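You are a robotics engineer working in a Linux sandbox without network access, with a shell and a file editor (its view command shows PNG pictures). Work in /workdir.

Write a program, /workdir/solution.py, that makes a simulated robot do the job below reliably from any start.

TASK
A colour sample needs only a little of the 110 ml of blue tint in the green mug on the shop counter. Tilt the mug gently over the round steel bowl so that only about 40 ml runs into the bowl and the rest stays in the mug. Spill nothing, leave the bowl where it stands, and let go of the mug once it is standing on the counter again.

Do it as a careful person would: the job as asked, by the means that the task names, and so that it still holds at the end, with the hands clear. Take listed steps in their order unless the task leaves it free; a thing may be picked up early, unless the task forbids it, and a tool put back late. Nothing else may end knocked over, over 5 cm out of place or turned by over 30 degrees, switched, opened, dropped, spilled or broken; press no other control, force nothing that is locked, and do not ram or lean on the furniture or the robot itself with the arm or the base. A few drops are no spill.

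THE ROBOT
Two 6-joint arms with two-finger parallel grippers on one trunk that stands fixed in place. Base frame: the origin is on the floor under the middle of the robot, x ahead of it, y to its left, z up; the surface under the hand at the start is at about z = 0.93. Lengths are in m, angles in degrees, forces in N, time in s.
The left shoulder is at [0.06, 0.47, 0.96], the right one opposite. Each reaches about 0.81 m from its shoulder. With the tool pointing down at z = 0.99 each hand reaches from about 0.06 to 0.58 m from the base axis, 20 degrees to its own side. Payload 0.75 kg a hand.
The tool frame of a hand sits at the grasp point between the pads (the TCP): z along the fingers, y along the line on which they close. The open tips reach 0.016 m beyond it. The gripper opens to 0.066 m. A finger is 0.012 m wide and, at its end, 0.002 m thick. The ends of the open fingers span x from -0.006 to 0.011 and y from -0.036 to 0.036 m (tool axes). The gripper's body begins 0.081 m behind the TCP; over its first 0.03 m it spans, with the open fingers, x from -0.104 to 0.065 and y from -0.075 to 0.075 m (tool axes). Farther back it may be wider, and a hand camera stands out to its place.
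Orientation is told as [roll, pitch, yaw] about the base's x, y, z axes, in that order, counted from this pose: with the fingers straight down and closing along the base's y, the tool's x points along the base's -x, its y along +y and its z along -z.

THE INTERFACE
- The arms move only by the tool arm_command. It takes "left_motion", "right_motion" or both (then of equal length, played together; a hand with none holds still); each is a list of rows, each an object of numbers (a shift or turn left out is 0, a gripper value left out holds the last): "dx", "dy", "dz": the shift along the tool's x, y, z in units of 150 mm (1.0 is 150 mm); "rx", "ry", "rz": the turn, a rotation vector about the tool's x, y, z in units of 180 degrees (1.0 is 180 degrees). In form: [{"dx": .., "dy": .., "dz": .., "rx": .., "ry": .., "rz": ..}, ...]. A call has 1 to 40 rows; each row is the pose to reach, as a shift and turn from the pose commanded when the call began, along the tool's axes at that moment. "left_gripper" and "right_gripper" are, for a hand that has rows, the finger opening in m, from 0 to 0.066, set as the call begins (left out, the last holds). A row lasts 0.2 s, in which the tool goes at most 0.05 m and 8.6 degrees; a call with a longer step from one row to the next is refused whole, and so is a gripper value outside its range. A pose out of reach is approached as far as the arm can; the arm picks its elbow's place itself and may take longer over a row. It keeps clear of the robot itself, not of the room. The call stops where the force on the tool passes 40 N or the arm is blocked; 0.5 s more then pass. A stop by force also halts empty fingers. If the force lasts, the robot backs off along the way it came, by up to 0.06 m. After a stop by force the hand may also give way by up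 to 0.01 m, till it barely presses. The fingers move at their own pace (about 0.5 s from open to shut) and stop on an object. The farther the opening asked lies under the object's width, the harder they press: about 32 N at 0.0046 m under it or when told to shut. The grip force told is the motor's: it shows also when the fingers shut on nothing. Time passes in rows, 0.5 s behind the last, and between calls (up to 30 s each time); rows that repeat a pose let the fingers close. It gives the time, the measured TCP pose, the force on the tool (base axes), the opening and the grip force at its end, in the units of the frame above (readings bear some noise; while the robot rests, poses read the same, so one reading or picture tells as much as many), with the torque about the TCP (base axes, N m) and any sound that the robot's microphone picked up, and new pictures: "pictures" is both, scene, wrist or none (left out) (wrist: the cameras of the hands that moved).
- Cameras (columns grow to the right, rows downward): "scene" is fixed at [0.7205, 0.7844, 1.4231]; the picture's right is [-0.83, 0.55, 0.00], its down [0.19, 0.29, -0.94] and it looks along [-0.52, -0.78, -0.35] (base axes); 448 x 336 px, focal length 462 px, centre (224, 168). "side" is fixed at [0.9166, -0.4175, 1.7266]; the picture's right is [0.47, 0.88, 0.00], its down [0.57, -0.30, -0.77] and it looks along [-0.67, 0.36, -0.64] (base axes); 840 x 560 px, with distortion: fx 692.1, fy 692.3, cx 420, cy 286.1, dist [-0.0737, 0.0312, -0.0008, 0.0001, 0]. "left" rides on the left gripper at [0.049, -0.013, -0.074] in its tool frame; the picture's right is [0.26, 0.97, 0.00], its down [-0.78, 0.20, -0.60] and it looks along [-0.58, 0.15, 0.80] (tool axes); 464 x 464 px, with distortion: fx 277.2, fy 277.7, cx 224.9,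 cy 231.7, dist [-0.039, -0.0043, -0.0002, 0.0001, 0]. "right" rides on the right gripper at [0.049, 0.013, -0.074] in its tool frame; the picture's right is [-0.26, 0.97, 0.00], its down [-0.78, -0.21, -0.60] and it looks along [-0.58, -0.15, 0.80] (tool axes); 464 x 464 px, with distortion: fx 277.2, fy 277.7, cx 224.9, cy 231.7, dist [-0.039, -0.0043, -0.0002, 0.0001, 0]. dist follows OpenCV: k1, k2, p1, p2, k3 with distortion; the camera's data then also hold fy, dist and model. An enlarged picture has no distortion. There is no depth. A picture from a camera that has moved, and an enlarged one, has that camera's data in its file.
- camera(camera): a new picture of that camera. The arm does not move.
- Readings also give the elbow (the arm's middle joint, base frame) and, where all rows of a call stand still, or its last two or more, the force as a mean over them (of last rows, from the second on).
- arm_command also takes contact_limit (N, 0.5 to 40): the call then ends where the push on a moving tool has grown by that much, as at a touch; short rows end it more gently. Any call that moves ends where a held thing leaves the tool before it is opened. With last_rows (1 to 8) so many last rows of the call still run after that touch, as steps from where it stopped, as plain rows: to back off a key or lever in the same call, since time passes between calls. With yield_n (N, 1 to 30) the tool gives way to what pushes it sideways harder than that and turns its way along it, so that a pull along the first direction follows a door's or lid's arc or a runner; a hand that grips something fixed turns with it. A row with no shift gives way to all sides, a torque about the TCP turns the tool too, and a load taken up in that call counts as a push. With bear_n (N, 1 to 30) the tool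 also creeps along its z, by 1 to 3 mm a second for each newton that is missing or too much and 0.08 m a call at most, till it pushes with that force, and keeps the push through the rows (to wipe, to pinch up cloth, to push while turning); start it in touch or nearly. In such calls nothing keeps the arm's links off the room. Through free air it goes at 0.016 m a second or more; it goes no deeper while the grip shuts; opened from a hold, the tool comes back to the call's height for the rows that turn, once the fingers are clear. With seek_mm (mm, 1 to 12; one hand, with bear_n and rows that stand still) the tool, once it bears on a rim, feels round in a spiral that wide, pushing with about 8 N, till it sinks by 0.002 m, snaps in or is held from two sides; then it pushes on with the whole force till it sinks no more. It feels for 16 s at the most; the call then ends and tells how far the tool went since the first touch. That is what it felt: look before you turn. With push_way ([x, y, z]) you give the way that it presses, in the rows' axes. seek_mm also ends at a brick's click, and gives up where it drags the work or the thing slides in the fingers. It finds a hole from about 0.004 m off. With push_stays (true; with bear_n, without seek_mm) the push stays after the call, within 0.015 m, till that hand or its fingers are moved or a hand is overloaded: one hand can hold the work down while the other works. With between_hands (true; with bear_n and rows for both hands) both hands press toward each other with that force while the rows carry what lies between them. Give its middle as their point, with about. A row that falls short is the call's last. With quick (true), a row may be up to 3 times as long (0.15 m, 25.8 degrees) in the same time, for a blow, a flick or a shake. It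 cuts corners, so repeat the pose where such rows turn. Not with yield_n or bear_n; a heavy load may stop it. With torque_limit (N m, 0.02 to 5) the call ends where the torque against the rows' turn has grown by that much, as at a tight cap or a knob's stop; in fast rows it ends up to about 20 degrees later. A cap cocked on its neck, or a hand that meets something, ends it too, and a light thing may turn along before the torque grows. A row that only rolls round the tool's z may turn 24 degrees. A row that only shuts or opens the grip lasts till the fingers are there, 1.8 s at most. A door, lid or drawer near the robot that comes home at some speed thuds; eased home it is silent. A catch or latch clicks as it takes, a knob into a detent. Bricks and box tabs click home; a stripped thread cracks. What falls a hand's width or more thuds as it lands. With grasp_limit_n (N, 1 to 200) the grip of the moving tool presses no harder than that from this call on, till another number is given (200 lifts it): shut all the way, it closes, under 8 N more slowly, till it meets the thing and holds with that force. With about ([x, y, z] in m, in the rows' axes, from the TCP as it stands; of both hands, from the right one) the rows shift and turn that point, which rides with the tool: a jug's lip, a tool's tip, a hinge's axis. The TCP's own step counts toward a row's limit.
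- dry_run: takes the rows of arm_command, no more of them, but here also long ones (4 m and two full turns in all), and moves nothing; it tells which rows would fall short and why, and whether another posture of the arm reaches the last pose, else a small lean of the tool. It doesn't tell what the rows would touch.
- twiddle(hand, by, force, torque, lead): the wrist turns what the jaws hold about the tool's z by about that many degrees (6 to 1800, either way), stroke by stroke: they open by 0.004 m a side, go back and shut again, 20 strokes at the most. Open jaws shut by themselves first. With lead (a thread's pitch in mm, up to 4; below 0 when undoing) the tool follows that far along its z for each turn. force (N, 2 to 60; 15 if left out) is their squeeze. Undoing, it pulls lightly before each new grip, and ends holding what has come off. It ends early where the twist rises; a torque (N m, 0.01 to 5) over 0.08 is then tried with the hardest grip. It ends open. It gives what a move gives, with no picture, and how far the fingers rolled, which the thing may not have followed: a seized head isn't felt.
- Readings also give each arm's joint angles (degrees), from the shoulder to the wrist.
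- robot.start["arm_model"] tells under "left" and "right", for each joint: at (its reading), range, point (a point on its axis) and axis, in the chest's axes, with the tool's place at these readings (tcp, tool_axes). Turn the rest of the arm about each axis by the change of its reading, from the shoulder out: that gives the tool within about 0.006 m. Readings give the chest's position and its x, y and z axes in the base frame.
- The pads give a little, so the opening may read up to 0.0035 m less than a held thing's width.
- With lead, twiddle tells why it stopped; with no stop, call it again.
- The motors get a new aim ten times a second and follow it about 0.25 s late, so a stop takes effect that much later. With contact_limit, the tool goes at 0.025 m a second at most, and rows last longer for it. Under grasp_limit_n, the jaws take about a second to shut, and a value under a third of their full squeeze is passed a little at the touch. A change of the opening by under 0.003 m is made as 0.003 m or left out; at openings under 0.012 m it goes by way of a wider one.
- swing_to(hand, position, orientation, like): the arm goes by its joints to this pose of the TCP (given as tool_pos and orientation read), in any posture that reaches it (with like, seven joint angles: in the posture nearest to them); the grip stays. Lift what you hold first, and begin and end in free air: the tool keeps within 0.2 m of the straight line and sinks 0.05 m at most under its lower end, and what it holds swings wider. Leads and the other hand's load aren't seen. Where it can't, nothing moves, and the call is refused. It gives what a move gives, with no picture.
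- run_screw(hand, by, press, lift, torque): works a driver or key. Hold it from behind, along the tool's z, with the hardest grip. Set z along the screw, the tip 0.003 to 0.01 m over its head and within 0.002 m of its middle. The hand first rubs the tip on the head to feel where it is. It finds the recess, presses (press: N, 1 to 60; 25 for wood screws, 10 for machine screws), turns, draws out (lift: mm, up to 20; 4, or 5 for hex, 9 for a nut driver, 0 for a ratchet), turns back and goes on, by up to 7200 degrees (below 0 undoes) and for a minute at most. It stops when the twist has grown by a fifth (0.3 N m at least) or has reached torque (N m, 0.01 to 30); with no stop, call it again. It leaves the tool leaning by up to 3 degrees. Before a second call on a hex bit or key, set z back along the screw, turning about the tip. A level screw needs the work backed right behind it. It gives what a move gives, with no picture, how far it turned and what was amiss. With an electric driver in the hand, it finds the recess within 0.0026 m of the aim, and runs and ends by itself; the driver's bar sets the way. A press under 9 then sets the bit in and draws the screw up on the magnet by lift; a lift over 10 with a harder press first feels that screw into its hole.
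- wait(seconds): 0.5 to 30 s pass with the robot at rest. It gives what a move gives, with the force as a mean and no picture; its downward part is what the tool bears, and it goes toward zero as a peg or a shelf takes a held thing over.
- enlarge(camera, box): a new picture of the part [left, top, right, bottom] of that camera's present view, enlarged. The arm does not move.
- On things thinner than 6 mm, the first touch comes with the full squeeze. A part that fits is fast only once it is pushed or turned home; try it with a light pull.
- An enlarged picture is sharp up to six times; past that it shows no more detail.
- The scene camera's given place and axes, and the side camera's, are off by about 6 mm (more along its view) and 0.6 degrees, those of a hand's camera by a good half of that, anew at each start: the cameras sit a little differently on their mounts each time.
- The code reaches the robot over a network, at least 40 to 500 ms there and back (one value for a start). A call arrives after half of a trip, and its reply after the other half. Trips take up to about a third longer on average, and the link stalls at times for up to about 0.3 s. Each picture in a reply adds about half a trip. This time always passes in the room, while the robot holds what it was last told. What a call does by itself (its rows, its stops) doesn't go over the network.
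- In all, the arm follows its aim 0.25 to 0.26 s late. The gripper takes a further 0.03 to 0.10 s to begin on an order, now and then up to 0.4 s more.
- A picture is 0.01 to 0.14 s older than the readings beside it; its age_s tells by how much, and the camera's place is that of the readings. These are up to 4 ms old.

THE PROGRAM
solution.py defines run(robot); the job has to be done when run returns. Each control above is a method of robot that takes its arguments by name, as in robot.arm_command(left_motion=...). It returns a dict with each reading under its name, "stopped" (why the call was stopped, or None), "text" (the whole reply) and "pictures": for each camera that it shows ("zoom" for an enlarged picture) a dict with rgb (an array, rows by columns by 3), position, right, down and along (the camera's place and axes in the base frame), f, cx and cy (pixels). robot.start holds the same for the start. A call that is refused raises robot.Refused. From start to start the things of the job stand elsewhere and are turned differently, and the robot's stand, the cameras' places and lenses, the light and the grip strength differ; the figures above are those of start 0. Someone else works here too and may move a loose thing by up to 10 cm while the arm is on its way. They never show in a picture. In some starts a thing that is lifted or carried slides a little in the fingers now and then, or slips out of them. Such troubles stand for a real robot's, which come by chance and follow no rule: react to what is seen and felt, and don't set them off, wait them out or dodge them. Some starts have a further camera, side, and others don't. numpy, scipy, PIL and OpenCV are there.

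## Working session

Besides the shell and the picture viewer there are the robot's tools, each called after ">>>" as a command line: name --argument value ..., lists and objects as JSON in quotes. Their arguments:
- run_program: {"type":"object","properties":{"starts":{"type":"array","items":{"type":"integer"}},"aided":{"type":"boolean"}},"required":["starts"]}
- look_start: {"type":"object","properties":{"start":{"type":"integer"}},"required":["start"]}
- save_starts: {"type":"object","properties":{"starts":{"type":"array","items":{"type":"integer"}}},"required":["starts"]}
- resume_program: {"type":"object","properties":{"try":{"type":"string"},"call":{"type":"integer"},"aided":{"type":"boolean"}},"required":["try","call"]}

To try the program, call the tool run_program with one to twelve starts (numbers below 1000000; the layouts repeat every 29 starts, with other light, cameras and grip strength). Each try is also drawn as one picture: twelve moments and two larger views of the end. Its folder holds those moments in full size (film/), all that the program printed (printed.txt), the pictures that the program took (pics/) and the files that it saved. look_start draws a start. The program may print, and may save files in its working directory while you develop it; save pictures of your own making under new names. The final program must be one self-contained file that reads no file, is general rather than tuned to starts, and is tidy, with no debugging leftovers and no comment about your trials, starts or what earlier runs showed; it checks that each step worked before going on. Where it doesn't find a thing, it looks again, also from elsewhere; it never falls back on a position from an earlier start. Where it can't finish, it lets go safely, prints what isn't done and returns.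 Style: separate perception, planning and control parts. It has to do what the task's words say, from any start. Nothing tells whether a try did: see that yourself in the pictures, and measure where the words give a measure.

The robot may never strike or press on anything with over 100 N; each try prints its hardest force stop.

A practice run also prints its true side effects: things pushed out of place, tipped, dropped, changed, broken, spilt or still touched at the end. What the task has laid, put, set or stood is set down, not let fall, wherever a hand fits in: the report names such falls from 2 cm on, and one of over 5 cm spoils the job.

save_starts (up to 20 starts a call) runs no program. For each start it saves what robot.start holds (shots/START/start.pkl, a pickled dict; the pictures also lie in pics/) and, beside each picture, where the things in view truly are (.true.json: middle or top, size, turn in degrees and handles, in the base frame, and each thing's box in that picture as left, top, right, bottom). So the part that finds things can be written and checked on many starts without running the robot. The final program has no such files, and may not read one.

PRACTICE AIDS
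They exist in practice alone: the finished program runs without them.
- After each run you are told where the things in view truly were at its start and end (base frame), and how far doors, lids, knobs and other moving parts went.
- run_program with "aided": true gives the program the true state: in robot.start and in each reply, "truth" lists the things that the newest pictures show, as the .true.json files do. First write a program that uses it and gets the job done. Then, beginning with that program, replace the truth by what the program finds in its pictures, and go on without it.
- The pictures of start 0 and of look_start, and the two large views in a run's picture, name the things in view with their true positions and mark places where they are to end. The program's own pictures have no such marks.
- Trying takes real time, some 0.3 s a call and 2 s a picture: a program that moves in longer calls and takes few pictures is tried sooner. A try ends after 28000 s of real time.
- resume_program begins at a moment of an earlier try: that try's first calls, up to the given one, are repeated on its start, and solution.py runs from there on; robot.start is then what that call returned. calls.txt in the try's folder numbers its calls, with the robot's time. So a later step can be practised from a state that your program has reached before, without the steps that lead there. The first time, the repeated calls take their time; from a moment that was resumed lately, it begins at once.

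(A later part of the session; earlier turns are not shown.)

```bash
cd /workdir; cat src/b_perception*
```

```text
# --------------------------------------------------------------------------
# Perception
# --------------------------------------------------------------------------

# Corners of a finger's outline in the tool frame, y counted from its pad.
FINGER_OUTLINE = np.array([[0.0131, 0.0149, -0.010], [0.0092, -0.0003, 0.0158],
                           [-0.0008, -0.0006, 0.0151], [-0.0173, 0.004, -0.030]])


class View:
    """A picture with its camera."""

    def __init__(self, picture):
        self.rgb = np.asarray(picture["rgb"], np.float32)
        self.size = np.array(self.rgb.shape[1::-1])
        self.pose = frame(picture["position"], unit(np.array(picture["along"])), np.array(picture["right"]))
        self.focal = np.array([picture["f"], picture.get("fy") or picture["f"]])
        self.centre = np.array([picture["cx"], picture["cy"]])
        self.lens = np.zeros(5) if picture.get("dist") is None else np.array(picture["dist"])

    @property
    def position(self):
        return self.pose[:3, 3]

    def distort(self, ideal):
        x, y = ideal[..., 0], ideal[..., 1]
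        k1, k2, p1, p2, k3 = self.lens
        r2 = np.minimum(x * x + y * y, 2.0)
        gain = 1 + r2 * (k1 + r2 * (k2 + r2 * k3))
        return np.stack([x * gain + 2 * p1 * x * y + p2 * (r2 + 2 * x * x),
                         y * gain + 2 * p2 * x * y + p1 * (r2 + 2 * y * y)], axis=-1)

    def project(self, points):
        local = (points - self.position) @ self.pose[:3, :3]
        return self.distort(local[..., :2] / np.maximum(local[..., 2:], 1e-3)) * self.focal + self.centre

    def rays(self, pixels):
        ideal = seen = (pixels - self.centre) / self.focal
        for _ in range(6):
            ideal = ideal + seen - self.distort(ideal)
        return unit(np.concatenate([ideal, np.ones_like(ideal[..., :1])], axis=-1) @ self.pose[:3, :3].T)

    def on_plane(self, rays, point, normal):
        return self.position + rays * ((point - self.position) @ normal / (rays @ normal))[..., None]

    def scale(self, point):
        """Pixels per metre at that point."""
        return self.focal[0] / max((point - self.position) @ self.pose[:3, 2], 1e-3)

    def shows(self, pixels):
        return np.all((pixels > 2) & (pixels < self.size - 3), axis=-1)


def sample(image, pixels):
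    grid = pixels.reshape(len(pixels), -1, 2).astype(np.float32) - 0.5
    values = cv2.remap(image, grid[..., 0], grid[..., 1], cv2.INTER_LINEAR, borderMode=cv2.BORDER_REPLICATE)
    return values.reshape(pixels.shape[:-1] + image.shape[2:])


def gradients(image, blur):
    smooth = cv2.GaussianBlur(image, (0, 0), blur)
    return cv2.Sobel(smooth, cv2.CV_32F, 1, 0) / 8, cv2.Sobel(smooth, cv2.CV_32F, 0, 1) / 8


def outward_normals(loop):
    """Of a closed curve of pixels that runs along the first axis."""
    along = np.roll(loop, -1, axis=0) - np.roll(loop, 1, axis=0)
    normals = unit(along[..., ::-1] * [1, -1] + 1e-9)
    return normals * np.sign(np.sum((loop - loop.mean(axis=0)) * normals, axis=(0, -1)))[..., None]


def find_edges(view, image, pixels, normals, reach, order=1, share=1.0):
    """Along each normal, a rise (order 1) or a ridge (order 2), and its strength.

    Of those with at least `share` of the strongest one's strength, the outermost is taken.
    """
    steps = np.arange(-reach - 4, reach + 4.01, 0.5)
    profiles = sample(image, pixels[:, None] + steps[:, None] * normals[:, None])
    response = gaussian_filter1d(profiles, 2, axis=1, order=order) * (2 if order == 1 else -4)
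    peaks = response * ((response == maximum_filter1d(response, 3, axis=1)) & (np.abs(steps) <= reach))
    best = len(steps) - 1 - (peaks >= share * peaks.max(axis=1, keepdims=True))[:, ::-1].argmax(axis=1)
    before, peak, after = (response[np.arange(len(best)), np.clip(best + k, 0, len(steps) - 1)] for k in (-1, 0, 1))
    between = np.clip(0.25 * (before - after) / np.minimum(before - 2 * peak + after, -1e-9), -0.5, 0.5)
    found = pixels + (steps[best] + between)[:, None] * normals
    return found, peaks[np.arange(len(best)), best] * view.shows(found)


def camera_offset(view, pictures):
    """How far a hand camera truly is from its given place, in its own axes, told by the open fingers' outline.

    `view` is the camera in the tool's frame.  Edges that show in none of the pictures do not count.
    """
    points, ahead = [], []
    for side in (-1, 1):
        corners = (FINGER_OUTLINE + [0, WIDE_OPEN / 2, 0]) * [1, side, 1]
        for first, second, count in zip(corners, corners[1:], (10, 5, 10)):
            points.append(first + np.linspace(0.15, 0.85, count)[:, None] * (second - first))
            ahead.append(points[-1] + 0.01 * (second - first))
    points = np.vstack(points)
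    along = unit(view.project(np.vstack(ahead)) - view.project(points))[:, None]
    best = np.zeros(3)
    for step, count, blur in ((0.001, 9, 2.0), (0.0003, 5, 1.0)):
        offsets = best + np.mgrid[(slice(-count, count + 1),) * 3].reshape(3, -1).T * step * [1, 1, 1.8]
        pixels = view.project(points - (offsets @ view.pose[:3, :3].T)[:, None])
        scores = 0.0
        for rgb in pictures:
            dx, dy = (sample(slope, pixels) for slope in gradients(np.log(rgb + 20), blur))
            across = np.abs(dx * along[..., 1] - dy * along[..., 0]).max(axis=-1)
            lengthwise = np.abs(dx * along[..., 0] + dy * along[..., 1]).max(axis=-1)
            edge = np.maximum(across - 2 * lengthwise, 0)
            scores += (edge / (edge + 0.04)).mean(axis=1)
        best = offsets[scores.argmax()]
    return best


def fit_curves(view, curves, finders, sways, reach, slack=0.9):
    """Fit closed curves to edges that lie up to `reach` pixels off.

    `curves` gives their points for a vector of values, which are expected within `sways` of zero.
    Returns the values and, for each curve, the share of it that was seen within `slack` pixels.
    """
    sways, values = np.array(sways), np.zeros(len(sways))
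    for search in np.geomspace(max(reach, 6), 2.5, 4):
        matches = []
        for points, finder in zip(curves(values), finders):
            pixels = view.project(points)
            normals = outward_normals(pixels)
            found, good = finder(view, points, pixels, normals, search)
            if good.sum() < 12:
                return values, [0.0] * len(finders)
            matches.append((good, found[good], normals[good]))
        spread = max(search / 6, 0.4)

        def misses(trial):
            return [np.sum((view.project(points[good]) - found) * normals, axis=1)
                    for points, (good, found, normals) in zip(curves(trial), matches)]

        def residuals(trial):
            off = np.concatenate(misses(trial)) / spread
            return np.concatenate([np.sign(off) * np.sqrt(np.log1p(off ** 2)), 2 * trial / sways])

        values = least_squares(residuals, values, x_scale=sways, method="lm").x
    return values, [np.sum(np.abs(off) < slack) / len(match[0]) for off, match in zip(misses(values), matches)]


def greenness(view):
    red, green, blue = np.moveaxis(view.rgb, -1, 0)
    return (green - (red + blue) / 2) / (cv2.GaussianBlur(green, (0, 0), 3) + 25)


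def mug_edges(view, points, pixels, normals, reach):
    """Where the white lining meets the green glaze."""
    found, strength = find_edges(view, greenness(view), pixels, normals, reach)
    lining = sample(view.rgb, found - 2.5 * normals)
    return found, (strength > 0.025) & (lining.min(axis=1) > 0.62 * lining.max(axis=1)) & (lining.max(axis=1) > 40)


def bowl_edges(view, points, pixels, normals, reach):
    """The bright ridge of the steel rim, with grey inside it."""
    found, strength = find_edges(view, np.log(view.rgb.min(axis=2) + 20), pixels, normals, reach, order=2)
    inside = sample(view.rgb, found - 5 * normals)
    return found, (strength > 0.015) & (np.ptp(inside, axis=1) < 0.35 * inside.max(axis=1) + 5)


def mug_outline():
    ring = circle(1.0, 200)
    return ring * (MUG_RIM_RADIUS + MUG_OVAL[0] * np.cos(np.radians(2 * (bearing(ring) - MUG_OVAL[1]))))[:, None]


@dataclass(eq=False)
class Vessel:
    """How a vessel's rim looks, and how high it is when the vessel stands on the counter."""
    name: str
    radius: float
    rim_z: float
    outline: np.ndarray
    edges: callable


MUG = Vessel("mug", MUG_RIM_RADIUS, COUNTER_Z + MUG_HEIGHT, mug_outline(), mug_edges)
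BOWL = Vessel("bowl", BOWL_RIM_RADIUS, COUNTER_Z + BOWL_HEIGHT, circle(BOWL_RIM_RADIUS, 200), bowl_edges)


def ring_candidates(view, vessel):
    """Middles of level rings of the vessel's size and height that are white or grey inside, the likeliest first."""
    step = 0.002
    size = int(vessel.radius / step) + 6
    offsets = np.mgrid[-size:size + 1, -size:size + 1] * step
    distance, double_angle = np.hypot(*offsets), 2 * np.arctan2(*offsets)
    ring = np.exp(-((distance - vessel.radius) / 0.004) ** 2)
    disc = 1.0 * (distance < vessel.radius - 0.008)
    area = np.mgrid[0.14:0.74:step, -0.7:0.7:step, 0:1][..., 0].transpose(1, 2, 0)
    found = []
    for height in vessel.rim_z + np.linspace(-0.03, 0.03, 5):
        points = area + height * UP
        pixels = view.project(points)
        top = sample(view.rgb, pixels)
        shown = view.shows(pixels) & (angle_between(view.position - points, UP) < 72)
        dx, dy = gradients(np.log(top + 20), 1.0)
        edges = ((dx + 1j * dy) ** 2).sum(axis=2)
        edges *= shown / (np.abs(edges) + 0.001)
        roundness = (cv2.filter2D(edges.real, -1, ring * np.cos(double_angle))
                     + cv2.filter2D(edges.imag, -1, ring * np.sin(double_angle))) / ring.sum()
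        grey = shown * np.interp(np.ptp(top, axis=2) / (top.max(axis=2) + 15), [0.25, 0.45], [1, 0])
        scores = roundness * cv2.filter2D(grey, -1, disc / disc.sum())
        peaks = (scores == maximum_filter(scores, 25)) & (scores > 0.3)
        found += zip(scores[peaks], points[peaks])
    best = []
    for _, point in sorted(found, key=lambda entry: -entry[0]):
        if all(angle_between(point - view.position, other - view.position) > 4 for other in best):
            best.append(point)
    return best[:3]


def likeliest_rim(view, mug, reach):
    """The mug's pose shifted by up to `reach`, so that its rim lies best on an edge from white to green."""
    across = slice(-reach, reach, 0.0015)
    offsets = np.mgrid[across, across, -reach:reach:5j].reshape(3, -1).T @ view.pose[:3, :3].T
    pixels = view.project(transform(mug, MUG.outline[::4])[:, None] + offsets)
    normals = outward_normals(pixels)
    dx, dy = (sample(slope, pixels) for slope in gradients(greenness(view), 2.0))
    rise = dx * normals[..., 0] + dy * normals[..., 1] - 2 * np.abs(dx * normals[..., 1] - dy * normals[..., 0])
    white = sample(view.rgb, pixels - 5 * normals)
    white = white.min(axis=-1) > 0.62 * white.max(axis=-1)
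    return shift(offsets[(rise.clip(0, 0.01) * white).sum(axis=0).argmax()]) @ mug


def fit_rim(view, vessel, guess, reach, sway, least=0.3, slack=0.9):
    """The vessel's pose, up to `reach` from the guess and leaning by about `sway`.

    None if less than the share `least` of its rim shows.
    """
    values, (seen,) = fit_curves(view, lambda trial: [transform(nudged(guess, trial), vessel.outline)], [vessel.edges],
                                 [0.05] * 3 + [sway] * 2, reach * view.scale(guess[:3, 3]), slack)
    return nudged(guess, values) if seen > least else None


@dataclass
class Sighting:
    """Where a camera saw a standing vessel's rim.  Its distance is far surer than its bearing."""
    camera: np.ndarray
    place: np.ndarray
    raw_place: np.ndarray     # as seen, which is steadier for telling a move


def sighting_of(view, vessel, rim):
    """The sighting with the camera's lean taken out.  None if the vessel would not look so on the counter."""
    sight = Rotation.from_rotvec(np.cross(rim[:3, 2], UP)).apply(rim[:3, 3] - view.position)
    drop = view.position[2] - vessel.rim_z
    if angle_between(rim[:3, 2], UP) > 12 or abs(sight[2] + drop) > 0.035:
        return None
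    if np.linalg.norm(sight[:2]) > drop:
        sight = np.sqrt(max(sight @ sight - drop ** 2, 0)) * level(bearing(sight))
    return Sighting(view.position, (view.position + sight) * [1, 1, 0] + vessel.rim_z * UP, rim[:3, 3])


def fuse(sightings):
    """The place that best agrees with sightings from different sides."""
    ways = [level(bearing(sighting.place - sighting.camera)) for sighting in sightings]
    weights = [np.eye(3) + 10 * np.outer(way, way) for way in ways]
    return np.linalg.solve(sum(weights), sum(weight @ seen.place for weight, seen in zip(weights, sightings)))


def find_handle(view, mug):
    """The mug's pose turned so that x points to the handle.  None if no handle shows."""
    red, green, blue = np.moveaxis(view.rgb, -1, 0)
    glaze = np.clip(8 * (green - np.maximum(red, blue)) / (green + 25), 0, 1)
    turns = np.arange(0.0, 360.0, 2.0)
    pixels = view.project(transform(mug @ turn("z", turns), HANDLE_LINE[:4]))
    found = sample(glaze, pixels) * view.shows(pixels)
    scores = (found - (np.roll(found, 9, axis=0) + np.roll(found, -9, axis=0)) / 2).mean(axis=1)
    scores = gaussian_filter1d(scores, 2, mode="wrap")
    return mug @ turn("z", turns[scores.argmax()]) if scores.max() > 0.4 else None


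def counter_edge(view, mug):
    """The x up to which the counter's even brown is seen to run from a standing mug toward the robot."""
    counter = frame(mug[:3, 3] - MUG_HEIGHT * mug[:3, 2], mug[:3, 2], level(0.0))
    points = np.mgrid[-0.05:-0.2:-0.002, -0.15:0.15:0.002, 0:1][..., 0].transpose(1, 2, 0)
    pixels = view.project(transform(counter, points))
    red, green, blue = np.moveaxis(sample(cv2.GaussianBlur(view.rgb, (0, 0), 1), pixels), -1, 0)
    even = maximum_filter(np.hypot(*gradients(np.log((green + 20) / (red + 20)), 0.7)), 5) < 0.045
    bare = view.shows(pixels) & (red > green) & (red > blue + 3) & even
    return mug[0, 3] + points[np.append(bare[:-1].mean(axis=1) < 0.35, True).argmax(), 0, 0]


# The tint's surface is told by its normal `up` and its `head`, the height over the lowest point of the inner rim.

def tint_volume(tilt, head):
    across = np.linspace(-0.995, 0.995, 200)
    tilt, head = np.radians(tilt)[..., None], np.asarray(head)[..., None]
    column = MUG_DEPTH + (head - (1 + across) * MUG_BORE * np.sin(tilt)) / np.cos(tilt)
    return 1e6 * np.pi * MUG_BORE ** 2 * np.average(column.clip(0), axis=-1, weights=np.sqrt(1 - across ** 2))


def head_for(volume, tilt):
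    heads = np.linspace(-0.09, 0.03, 241)
    return np.interp(volume, tint_volume(tilt, heads), heads)


def tilt_for(volume, head):
    tilts = np.arange(86.0, 19.0, -0.5)
    return np.interp(volume, tint_volume(tilts, head), tilts)


def tint_edge(mug, up, head, count=240):
    """Where the surface meets the wall."""
    ring = circle(MUG_BORE, count)
    slope = up @ mug[:3, :3]
    rise = np.asarray(head)[..., None] - MUG_BORE * np.hypot(*slope[:2]) - ring @ slope
    return transform(mug, ring + (rise / slope[2])[..., None] * UP)


def shows_inside(view, mug, points):
    """Whether points of the inner wall show through the mug's mouth."""
    centre, axis = mug[:3, 3], mug[:3, 2]
    mouth = np.linalg.norm(view.on_plane(points - view.position, centre, axis) - centre, axis=-1)
    return (mouth < MUG_BORE - 0.001) & (np.abs((centre - points) @ axis - MUG_DEPTH / 2) < MUG_DEPTH / 2 - 0.004)


def past_finger(view, mug, tool, opening, points):
    """Whether points show clear of the finger that is in the mug."""
    side = np.sign((mug - tool)[:3, 3] @ tool[:3, 1])
    edge = transform(tool, (FINGER_OUTLINE[:2] + [0, opening / 2, 0]) * [1, side, 1]) - view.position
    normal = unit(np.cross(*edge))
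    return unit(points - view.position) @ normal * np.sign(normal @ tool[:3, 0]) > 0.03


def lining_shade(view):
    """High on the white lining, low on the dark blue tint."""
    return view.rgb[..., :2].mean(axis=2) - 0.5 * view.rgb[..., 2]


def likeliest_head(view, mug, up, heads, shows):
    points = tint_edge(mug, up, heads, 480).swapaxes(0, 1)
    pixels = view.project(points)
    normals = outward_normals(pixels)
    dx, dy = (sample(slope, pixels) for slope in gradients(np.log(lining_shade(view).clip(0) + 8), 2.5))
    rise = dx * normals[..., 0] + dy * normals[..., 1] - 2 * np.abs(dx * normals[..., 1] - dy * normals[..., 0])
    return heads[(rise.clip(0, 0.1) * shows(points)).sum(axis=0).argmax()]


def fit_standing_tint(view, mug):
    """The pose of a standing mug whose rim was found, and the volume in it.  None if no edge of tint shows."""
    shade = lining_shade(view)

    def shows(points):
        return shows_inside(view, mug, points)

    def edges(view, points, pixels, normals, reach):
        found, strength = find_edges(view, shade, pixels, normals, reach, share=0.4)
        darker = sample(shade, found - 3 * normals) < 0.85 * sample(shade, found + 3 * normals)
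        return found, (strength > 1) & darker & shows(points)

    def curves(values):
        pose = nudged(mug, values)
        return transform(pose, MUG.outline), tint_edge(pose, pose[:3, 2], head + values[5])

    head = likeliest_head(view, mug, mug[:3, 2], np.arange(-MUG_DEPTH, -0.03, 0.0005), shows)
    for reach in (24, 12):
        values, seen = fit_curves(view, curves, [mug_edges, edges], [0.05] * 3 + [5.0] * 2 + [0.05], reach)
        mug, head = nudged(mug, values), head + values[5]
    return (mug, float(tint_volume(0.0, head))) if seen[1] > 0.3 else None


def fit_tilted_tint(view, mug, tool, opening, up, sway, heads):
    """The surface in a held mug: its normal, within about `sway` of `up`, and its head.  None if no edge shows."""
    shade = np.log(lining_shade(view).clip(0) + 8)

    def shows(points):
        return shows_inside(view, mug, points) & past_finger(view, mug, tool, opening, points)

    def edges(view, points, pixels, normals, reach):
        found, strength = find_edges(view, shade, pixels, normals, reach, share=0.6)
        darker = sample(shade, found + 4 * normals) - sample(shade, found - 4 * normals) > 0.15
        return found, (strength > 0.02) & darker & shows(points)

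    def surface(values):
        return (turn("x", values[1]) @ turn("y", values[2]))[:3, :3] @ up, head + values[0]

    head = likeliest_head(view, mug, up, heads, shows)
    values, (seen,) = fit_curves(view, lambda trial: [tint_edge(mug, *surface(trial), 900)], [edges],
                                 [0.05, sway, sway], 14)
    return surface(values) if seen > 0.01 else None
```

```bash
cd /workdir; cat src/d_control*
```

```text
# --------------------------------------------------------------------------
# Control: one arm with its gripper and camera
# --------------------------------------------------------------------------

JOINT_FRICTION = np.array([0.2, 0.6, 0.35, 0.25, 0.25, 0.25])    # degrees by which each joint sticks

LEAST_AIM = np.array([-np.inf, -np.inf, 19.0, -np.inf, 4.0, -np.inf])    # keeps elbow and wrist from flipping
STRETCHED_ELBOW = 62.0        # under which the joints' friction may read as a collision
MOST_SAG = 3.2                # of the shoulder; a longer lead only reads as a collision
EMPTY_OPENING = 0.002

# Paces, in metres and degrees a row.
BRISK = (0.028, 5.5)
STEADY = (0.014, 3.5)
CAREFUL = (0.008, 1.5)
GENTLE = (0.006, 0.7)


class Stopped(Trouble):
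    """The robot has ended a move early."""


def straight(start, goal, count=12):
    share = np.linspace(0, 1, count)[:, None]
    spin = Rotation.from_matrix(goal[:3, :3] @ start[:3, :3].T).as_rotvec()
    poses = shift((1 - share) * start[:3, 3] + share * goal[:3, 3])
    poses[:, :3, :3] = Rotation.from_rotvec(share * spin).as_matrix() @ start[:3, :3]
    return poses


def resample(path, knots, at):
    return np.column_stack([np.interp(at, knots, column) for column in path.T])


def rows_between(poses, pace):
    """How many rows each step of a path takes at this pace."""
    turns = Rotation.from_matrix(poses[:-1, :3, :3]).inv() * Rotation.from_matrix(poses[1:, :3, :3])
    return np.maximum(np.linalg.norm(np.diff(poses[:, :3, 3], axis=0), axis=1) / pace[0],
                      np.degrees(turns.magnitude()) / pace[1])


class Hand:
    """An arm with its gripper and camera.  Its aim leads the wanted pose by the soft joints' sag and friction."""

    def __init__(self, robot, side):
        self.robot, self.side = robot, side
        self.arm = Kinematics(robot.start, side)
        self.read(robot.start)
        self.aim = self.joints
        self.drift = np.zeros(6)         # which way each joint last moved
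        self.lost_sag = np.zeros(6)      # what a stop has taken out of the aim
        self.stiff = False               # whether friction has once stopped it while it carried the mug
        self.camera = View(robot.start["pictures"][side])
        self.camera.pose = np.linalg.inv(self.pose) @ self.camera.pose
        self.finger_pictures = [self.camera.rgb]
        self.mount_error = np.zeros(3)
        self.hold = None                 # the tool's pose on the mug while it has the mug
        self.home = None                 # the pose in which that mug stood, as this hand measured it
        self.at_mug = False

    def read(self, reply):
        self.pose, self.opening = pose_from_reading(reply, self.side), reply[self.side + "_width"]

    @property
    def joints(self):
        return self.arm.joints(self.pose)

    @property
    def mug(self):
        return self.pose @ np.linalg.inv(self.hold)

    # Moving

    def play(self, aims, opening):
        """Send aims for the joints as rows, with more between them where a step would be too long.

        Returns why the arm was stopped, or None.
        """
        path = np.vstack([self.aim, aims])
        knots = np.concatenate([[0], np.cumsum(np.ceil(rows_between(self.arm.pose(path), (0.046, 8.0)) + 1e-6))])
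        aims = resample(path, knots, np.arange(1, knots[-1] + 1))
        for first in range(0, len(aims), 40):
            batch = aims[first:first + 40]
            steps = np.linalg.inv(self.arm.pose(self.aim)) @ self.arm.pose(batch)
            rows = np.hstack([steps[:, :3, 3] / 0.15, Rotation.from_matrix(steps[:, :3, :3]).as_rotvec() / np.pi])
            order = {self.side + "_motion": [dict(zip(("dx", "dy", "dz", "rx", "ry", "rz"), row))
                                             for row in rows.tolist()]}
            if opening is not None:
                order[self.side + "_gripper"] = opening
            try:
                reply = self.robot.arm_command(**order)
            except self.robot.Refused as refusal:
                raise Trouble(f"a move of the {self.side} arm was refused: {refusal}") from refusal
            self.read(reply)
            self.aim = batch[-1]
            if reply["stopped"]:
                return reply["stopped"]
        return None

    def glide(self, path, pace, opening=None, unload=False, sinking=0):
        """Follow a short path of joint angles with a soft start and end, and a fresh measure of the sag.

        With `unload` the lead fades, so that the counter takes over the weight.  With `sinking` 1 or -1,
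        shoulder and elbow both bear down or up against their friction.
        """
        knots = self.row_count(path, pace)
        count = int(knots[-1]) + (12 if unload else 4)
        speed = np.minimum(np.minimum(np.arange(1, count + 1), np.arange(count, 0, -1)), 3)
        share = np.concatenate([[0], np.cumsum(speed) / speed.sum()])
        wanted = resample(path, knots, share * knots[-1])
        wanted += (self.joints - wanted[0]) * (1 - share[:, None])
        sag = self.aim - self.joints - JOINT_FRICTION * self.drift + self.lost_sag
        sag[1] = max(sag[1], -MOST_SAG)
        aims = []
        for before, joints, done in zip(wanted, wanted[1:], share[1:]):
            self.drift = np.clip(self.drift + (joints - before) / 0.15, -1, 1)
            if sinking:
                self.drift[1:3] = 2 * sinking
            aims.append(joints + sag * (1 - done * unload) + JOINT_FRICTION * self.drift)
        stop = self.play(np.maximum(aims, LEAST_AIM), opening)
        self.lost_sag = np.zeros(6)
        if stop:
            self.aim, self.drift, self.lost_sag = self.joints, np.zeros(6), sag / 2
            raise Stopped(f"the {self.side} arm was stopped: {stop}")
        if rows_between(np.array([self.pose, self.arm.pose(path[-1])]), (0.08, 25.0))[0] > 1:
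            raise Trouble(f"the {self.side} arm did not follow")

    def inch(self, path, pace, opening):
        """Go on along a path by rising and sinking in turn, so that shoulder and elbow never pull against each other."""
        path = path[np.abs(path[:-1] - self.joints).max(axis=1).argmin():]
        count = int(np.abs(np.diff(path[:, 2])).sum() / 4) + 1
        for goal in resample(path, np.linspace(0, count, len(path)), np.arange(1, count + 1)):
            peak = self.arm.peak_between(self.joints, goal)
            self.glide(np.array([self.joints, peak]), pace, opening, sinking=-1)
            self.glide(np.array([self.joints, goal]), pace, opening, sinking=1)

    def row_count(self, path, pace):
        return np.concatenate([[0], np.cumsum(rows_between(self.arm.pose(path), pace) + 1e-6)])

    def track(self, path, pace, opening=None, longest=16, unload=False):
        """Follow a path of joint angles in pieces.  A stretched arm whose friction has once stopped it inches on."""
        knots, loaded = self.row_count(path, pace), self.hold is not None
        ends = np.linspace(0, knots[-1], int(knots[-1] / longest) + 2)
        for begin, end in zip(ends, ends[1:]):
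            piece = resample(path, knots, np.linspace(begin, end, 40))
            stretched = piece[:, 2].min() < STRETCHED_ELBOW and not unload
            if not (stretched and loaded and self.stiff):
                try:
                    self.glide(piece, pace, opening, unload)
                    continue
                except Stopped:
                    if not stretched or self.opening < EMPTY_OPENING:
                        raise
                    self.stiff |= loaded
            self.inch(piece, pace, opening)

    def follow(self, poses, pace, **options):
        self.track(np.unwrap(self.arm.joints(self.arm.leaned_into_reach(poses)), period=360, axis=0), pace, **options)

    def move(self, pose, pace, **options):
        self.follow(straight(self.pose, pose), pace, **options)

    def swing(self, pose, **options):
        """Go through free air by the joints, unless the hand is there already."""
        goal = self.arm.joints(pose)
        if np.abs(goal - self.joints).max() > 2.5 or options:
            self.track(np.linspace(self.joints, goal, 20), BRISK, longest=34, **options)

    def grip(self, opening):
        self.glide(np.array([self.joints] * 2), GENTLE, opening)

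    # Looking

    def take(self, picture):
        """The picture as a view.  Its camera's place also tells where the hand has settled."""
        view = View(picture)
        self.pose = view.pose @ np.linalg.inv(self.camera.pose)
        view.pose = view.pose @ shift(self.mount_error)
        return view

    def look(self):
        """The camera's whole picture.  The first ones with open fingers also tell how the camera is mounted."""
        picture = self.robot.camera(camera=self.side)["pictures"][self.side]
        if self.opening > WIDE_OPEN - 0.001 and len(self.finger_pictures) < 6:
            self.finger_pictures.append(View(picture).rgb)
            self.mount_error = camera_offset(self.camera, self.finger_pictures)
        return self.take(picture)

    def look_closely(self, rim, radius):
        """An enlarged picture of this much round a rim's middle, as far as that is in view."""
        points = transform(np.linalg.inv(self.pose) @ rim, circle(radius, 12))
        pixels = self.camera.project(points - self.camera.pose[:3, :3] @ self.mount_error)
        low = np.clip(pixels.min(axis=0), 0, self.camera.size - 40)
        high = np.clip(pixels.max(axis=0), low + 40, self.camera.size)
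        box = [int(value) for value in (*low, *high)]
        return self.take(self.robot.enlarge(camera=self.side, box=box)["pictures"]["zoom"])

    def sight(self, vessel, candidate, least=0.55):
        """The sighting of a vessel that stands about there, or None."""
        view = self.look_closely(shift(candidate), 1.5 * vessel.radius)
        sway = 8.0 if angle_between(view.position - candidate, UP) > 25 else 0.5
        rim = fit_rim(view, vessel, shift(candidate), 0.008, sway, least, 0.9 if vessel is BOWL else 2.0)
        return None if rim is None else sighting_of(view, vessel, rim)

    def find(self, vessel):
        """The sighting of a vessel that stands anywhere in view, or None."""
        sightings = (self.sight(vessel, candidate) for candidate in ring_candidates(self.look(), vessel))
        return next(filter(None, sightings), None)

    def gauge_standing(self):
        """The pose of the mug below the camera, the volume in it and the counter's edge, or None."""
        whole = self.look()
        for candidate in ring_candidates(whole, MUG):
            view = self.look_closely(shift(candidate), HANDLE_REACH + 0.01)
            rim = fit_rim(view, MUG, shift(candidate), 0.008, 0.5, 0.55, slack=2.5)
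            if rim is not None and abs(rim[2, 3] - MUG.rim_z) < 0.03:
                mug = find_handle(view, rim)
                tint = None if mug is None else fit_standing_tint(self.look_closely(mug, MUG_RADIUS + 0.008), mug)
                return tint and (*tint, counter_edge(whole, tint[0]))
        return None

    def sight_held(self, mug):
        """The pose of the mug that the other hand holds about there, or None."""
        guess = likeliest_rim(self.look_closely(mug, MUG_RADIUS + 0.05), mug, 0.045)
        return fit_rim(self.look_closely(guess, MUG_RADIUS + 0.012), MUG, guess, 0.005, 3.0, 0.45)

    def refit(self, mug, reach, sway):
        """A close picture of the mug and its pose in it; that is None if it is not within `reach` of this one."""
        view = self.look_closely(mug, MUG_RADIUS + reach)
        return view, fit_rim(view, MUG, mug, reach, sway)

    # Handling the mug

    def pick(self, mug, hold):
        """Steer the fingers over the wall by sight, pinch it and lift."""
        self.swing(lifted(backed_off(mug @ hold)), opening=WALL_OPENING)
        self.at_mug = True
        for step, reach in enumerate((0.025, 0.012, 0.01, 0.008, 0.008, 0.008)):
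            _, mug = self.refit(mug, reach, 3.0)
            if mug is None:
                raise Trouble("the mug is no longer where the hand was going")
            goal = mug @ hold
            if np.linalg.norm((goal - self.pose)[:3, 3]) < (0.002 if step < 4 else 0.004):
                break
            self.move(goal if step else backed_off(goal, 0.045), CAREFUL)
        else:
            raise Trouble("the fingers did not get round the mug's wall")
        self.grip(0.0)
        if not EMPTY_OPENING < self.opening < 0.013:
            raise Trouble("the fingers did not close on the mug's wall")
        self.home, self.hold = mug, np.linalg.inv(mug) @ self.pose
        self.check_hold()
        for _ in range(2):
            self.move(lifted(self.home) @ self.hold, GENTLE)
            self.check_hold()

    def check_hold(self):
        """Measure anew how the mug sits in the fingers.  Returns the picture."""
        if self.opening < EMPTY_OPENING:
            self.hold = None
            raise Trouble("the mug has slipped out of the fingers")
        for slide, reach in ((0.0, 0.008), (0.008, 0.016), (0.024, 0.016)):
            view, mug = self.refit(self.mug @ shift(-slide * UP), reach, 6.0)
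            if mug is not None:
                self.hold = np.linalg.inv(mug) @ self.pose
                return view
        return view

    def has_slid(self):
        return transform(self.hold, 0.016 * UP[None])[0, 2] > -LEAST_DEPTH

    def bring(self, mugs, pace, **options):
        """Take the held mug through these poses."""
        self.follow(mugs @ self.hold, pace, **options)

    def stand_mug(self, home):
        """Lower the mug till the counter bears it, and let go."""
        self.move(shift(0.01 * UP) @ home @ self.hold, GENTLE)
        goal = shift(-0.003 * UP) @ home @ self.hold
        for _ in range(3):
            self.move(goal, GENTLE, unload=True)
            if self.pose[2, 3] > goal[2, 3] - 0.005:
                break
            goal[2, 3] = self.pose[2, 3] - 0.003
        self.withdraw()

    def withdraw(self):
        """Open the fingers and draw them off the mug."""
        if self.opening > EMPTY_OPENING:
            self.grip(WALL_OPENING)
        self.hold = None
        clear = backed_off(self.pose)
        self.move(clear, CAREFUL)
        self.at_mug = False
        self.swing(lifted(clear), opening=WIDE_OPEN)


class Meter:
    """Follows the tint in the held mug by its edge on the wall, from a known volume on."""

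    def __init__(self, hand, volume):
        self.hand, self.volume = hand, volume
        self.hold, self.up = None, UP
        self.bias = 0.0      # by which the edge's shape overstates the tilt
        self.up, head = self.measure(3.0, 0.012)
        self.bias = self.tilt - tilt_for(volume, head)
        self.tilt -= self.bias

    def measure(self, sway, reach):
        """The surface's normal and head.  The mug's place in the fingers counts as fixed unless it has jumped."""
        for _ in range(3):
            view = self.hand.check_hold()
            if self.hold is None or rows_between(np.array([self.hold, self.hand.hold]), (0.001, 1.5))[0] > 1:
                self.hold = self.hand.hold
            mug = self.hand.pose @ np.linalg.inv(self.hold)
            heads = head_for(self.volume, angle_between(self.up, mug[:3, 2]) - self.bias) + np.arange(-reach, reach, 0.0003)
            surface = fit_tilted_tint(view, mug, self.hand.pose, self.hand.opening, self.up, sway, heads)
            if surface:
                self.tilt = angle_between(surface[0], mug[:3, 2]) - self.bias
                return surface
        raise Trouble("the tint does not show in the held mug")

    def read(self):
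        _, head = self.measure(0.01, 0.009)
        self.volume = float(tint_volume(self.tilt, head))
        return self.volume
```

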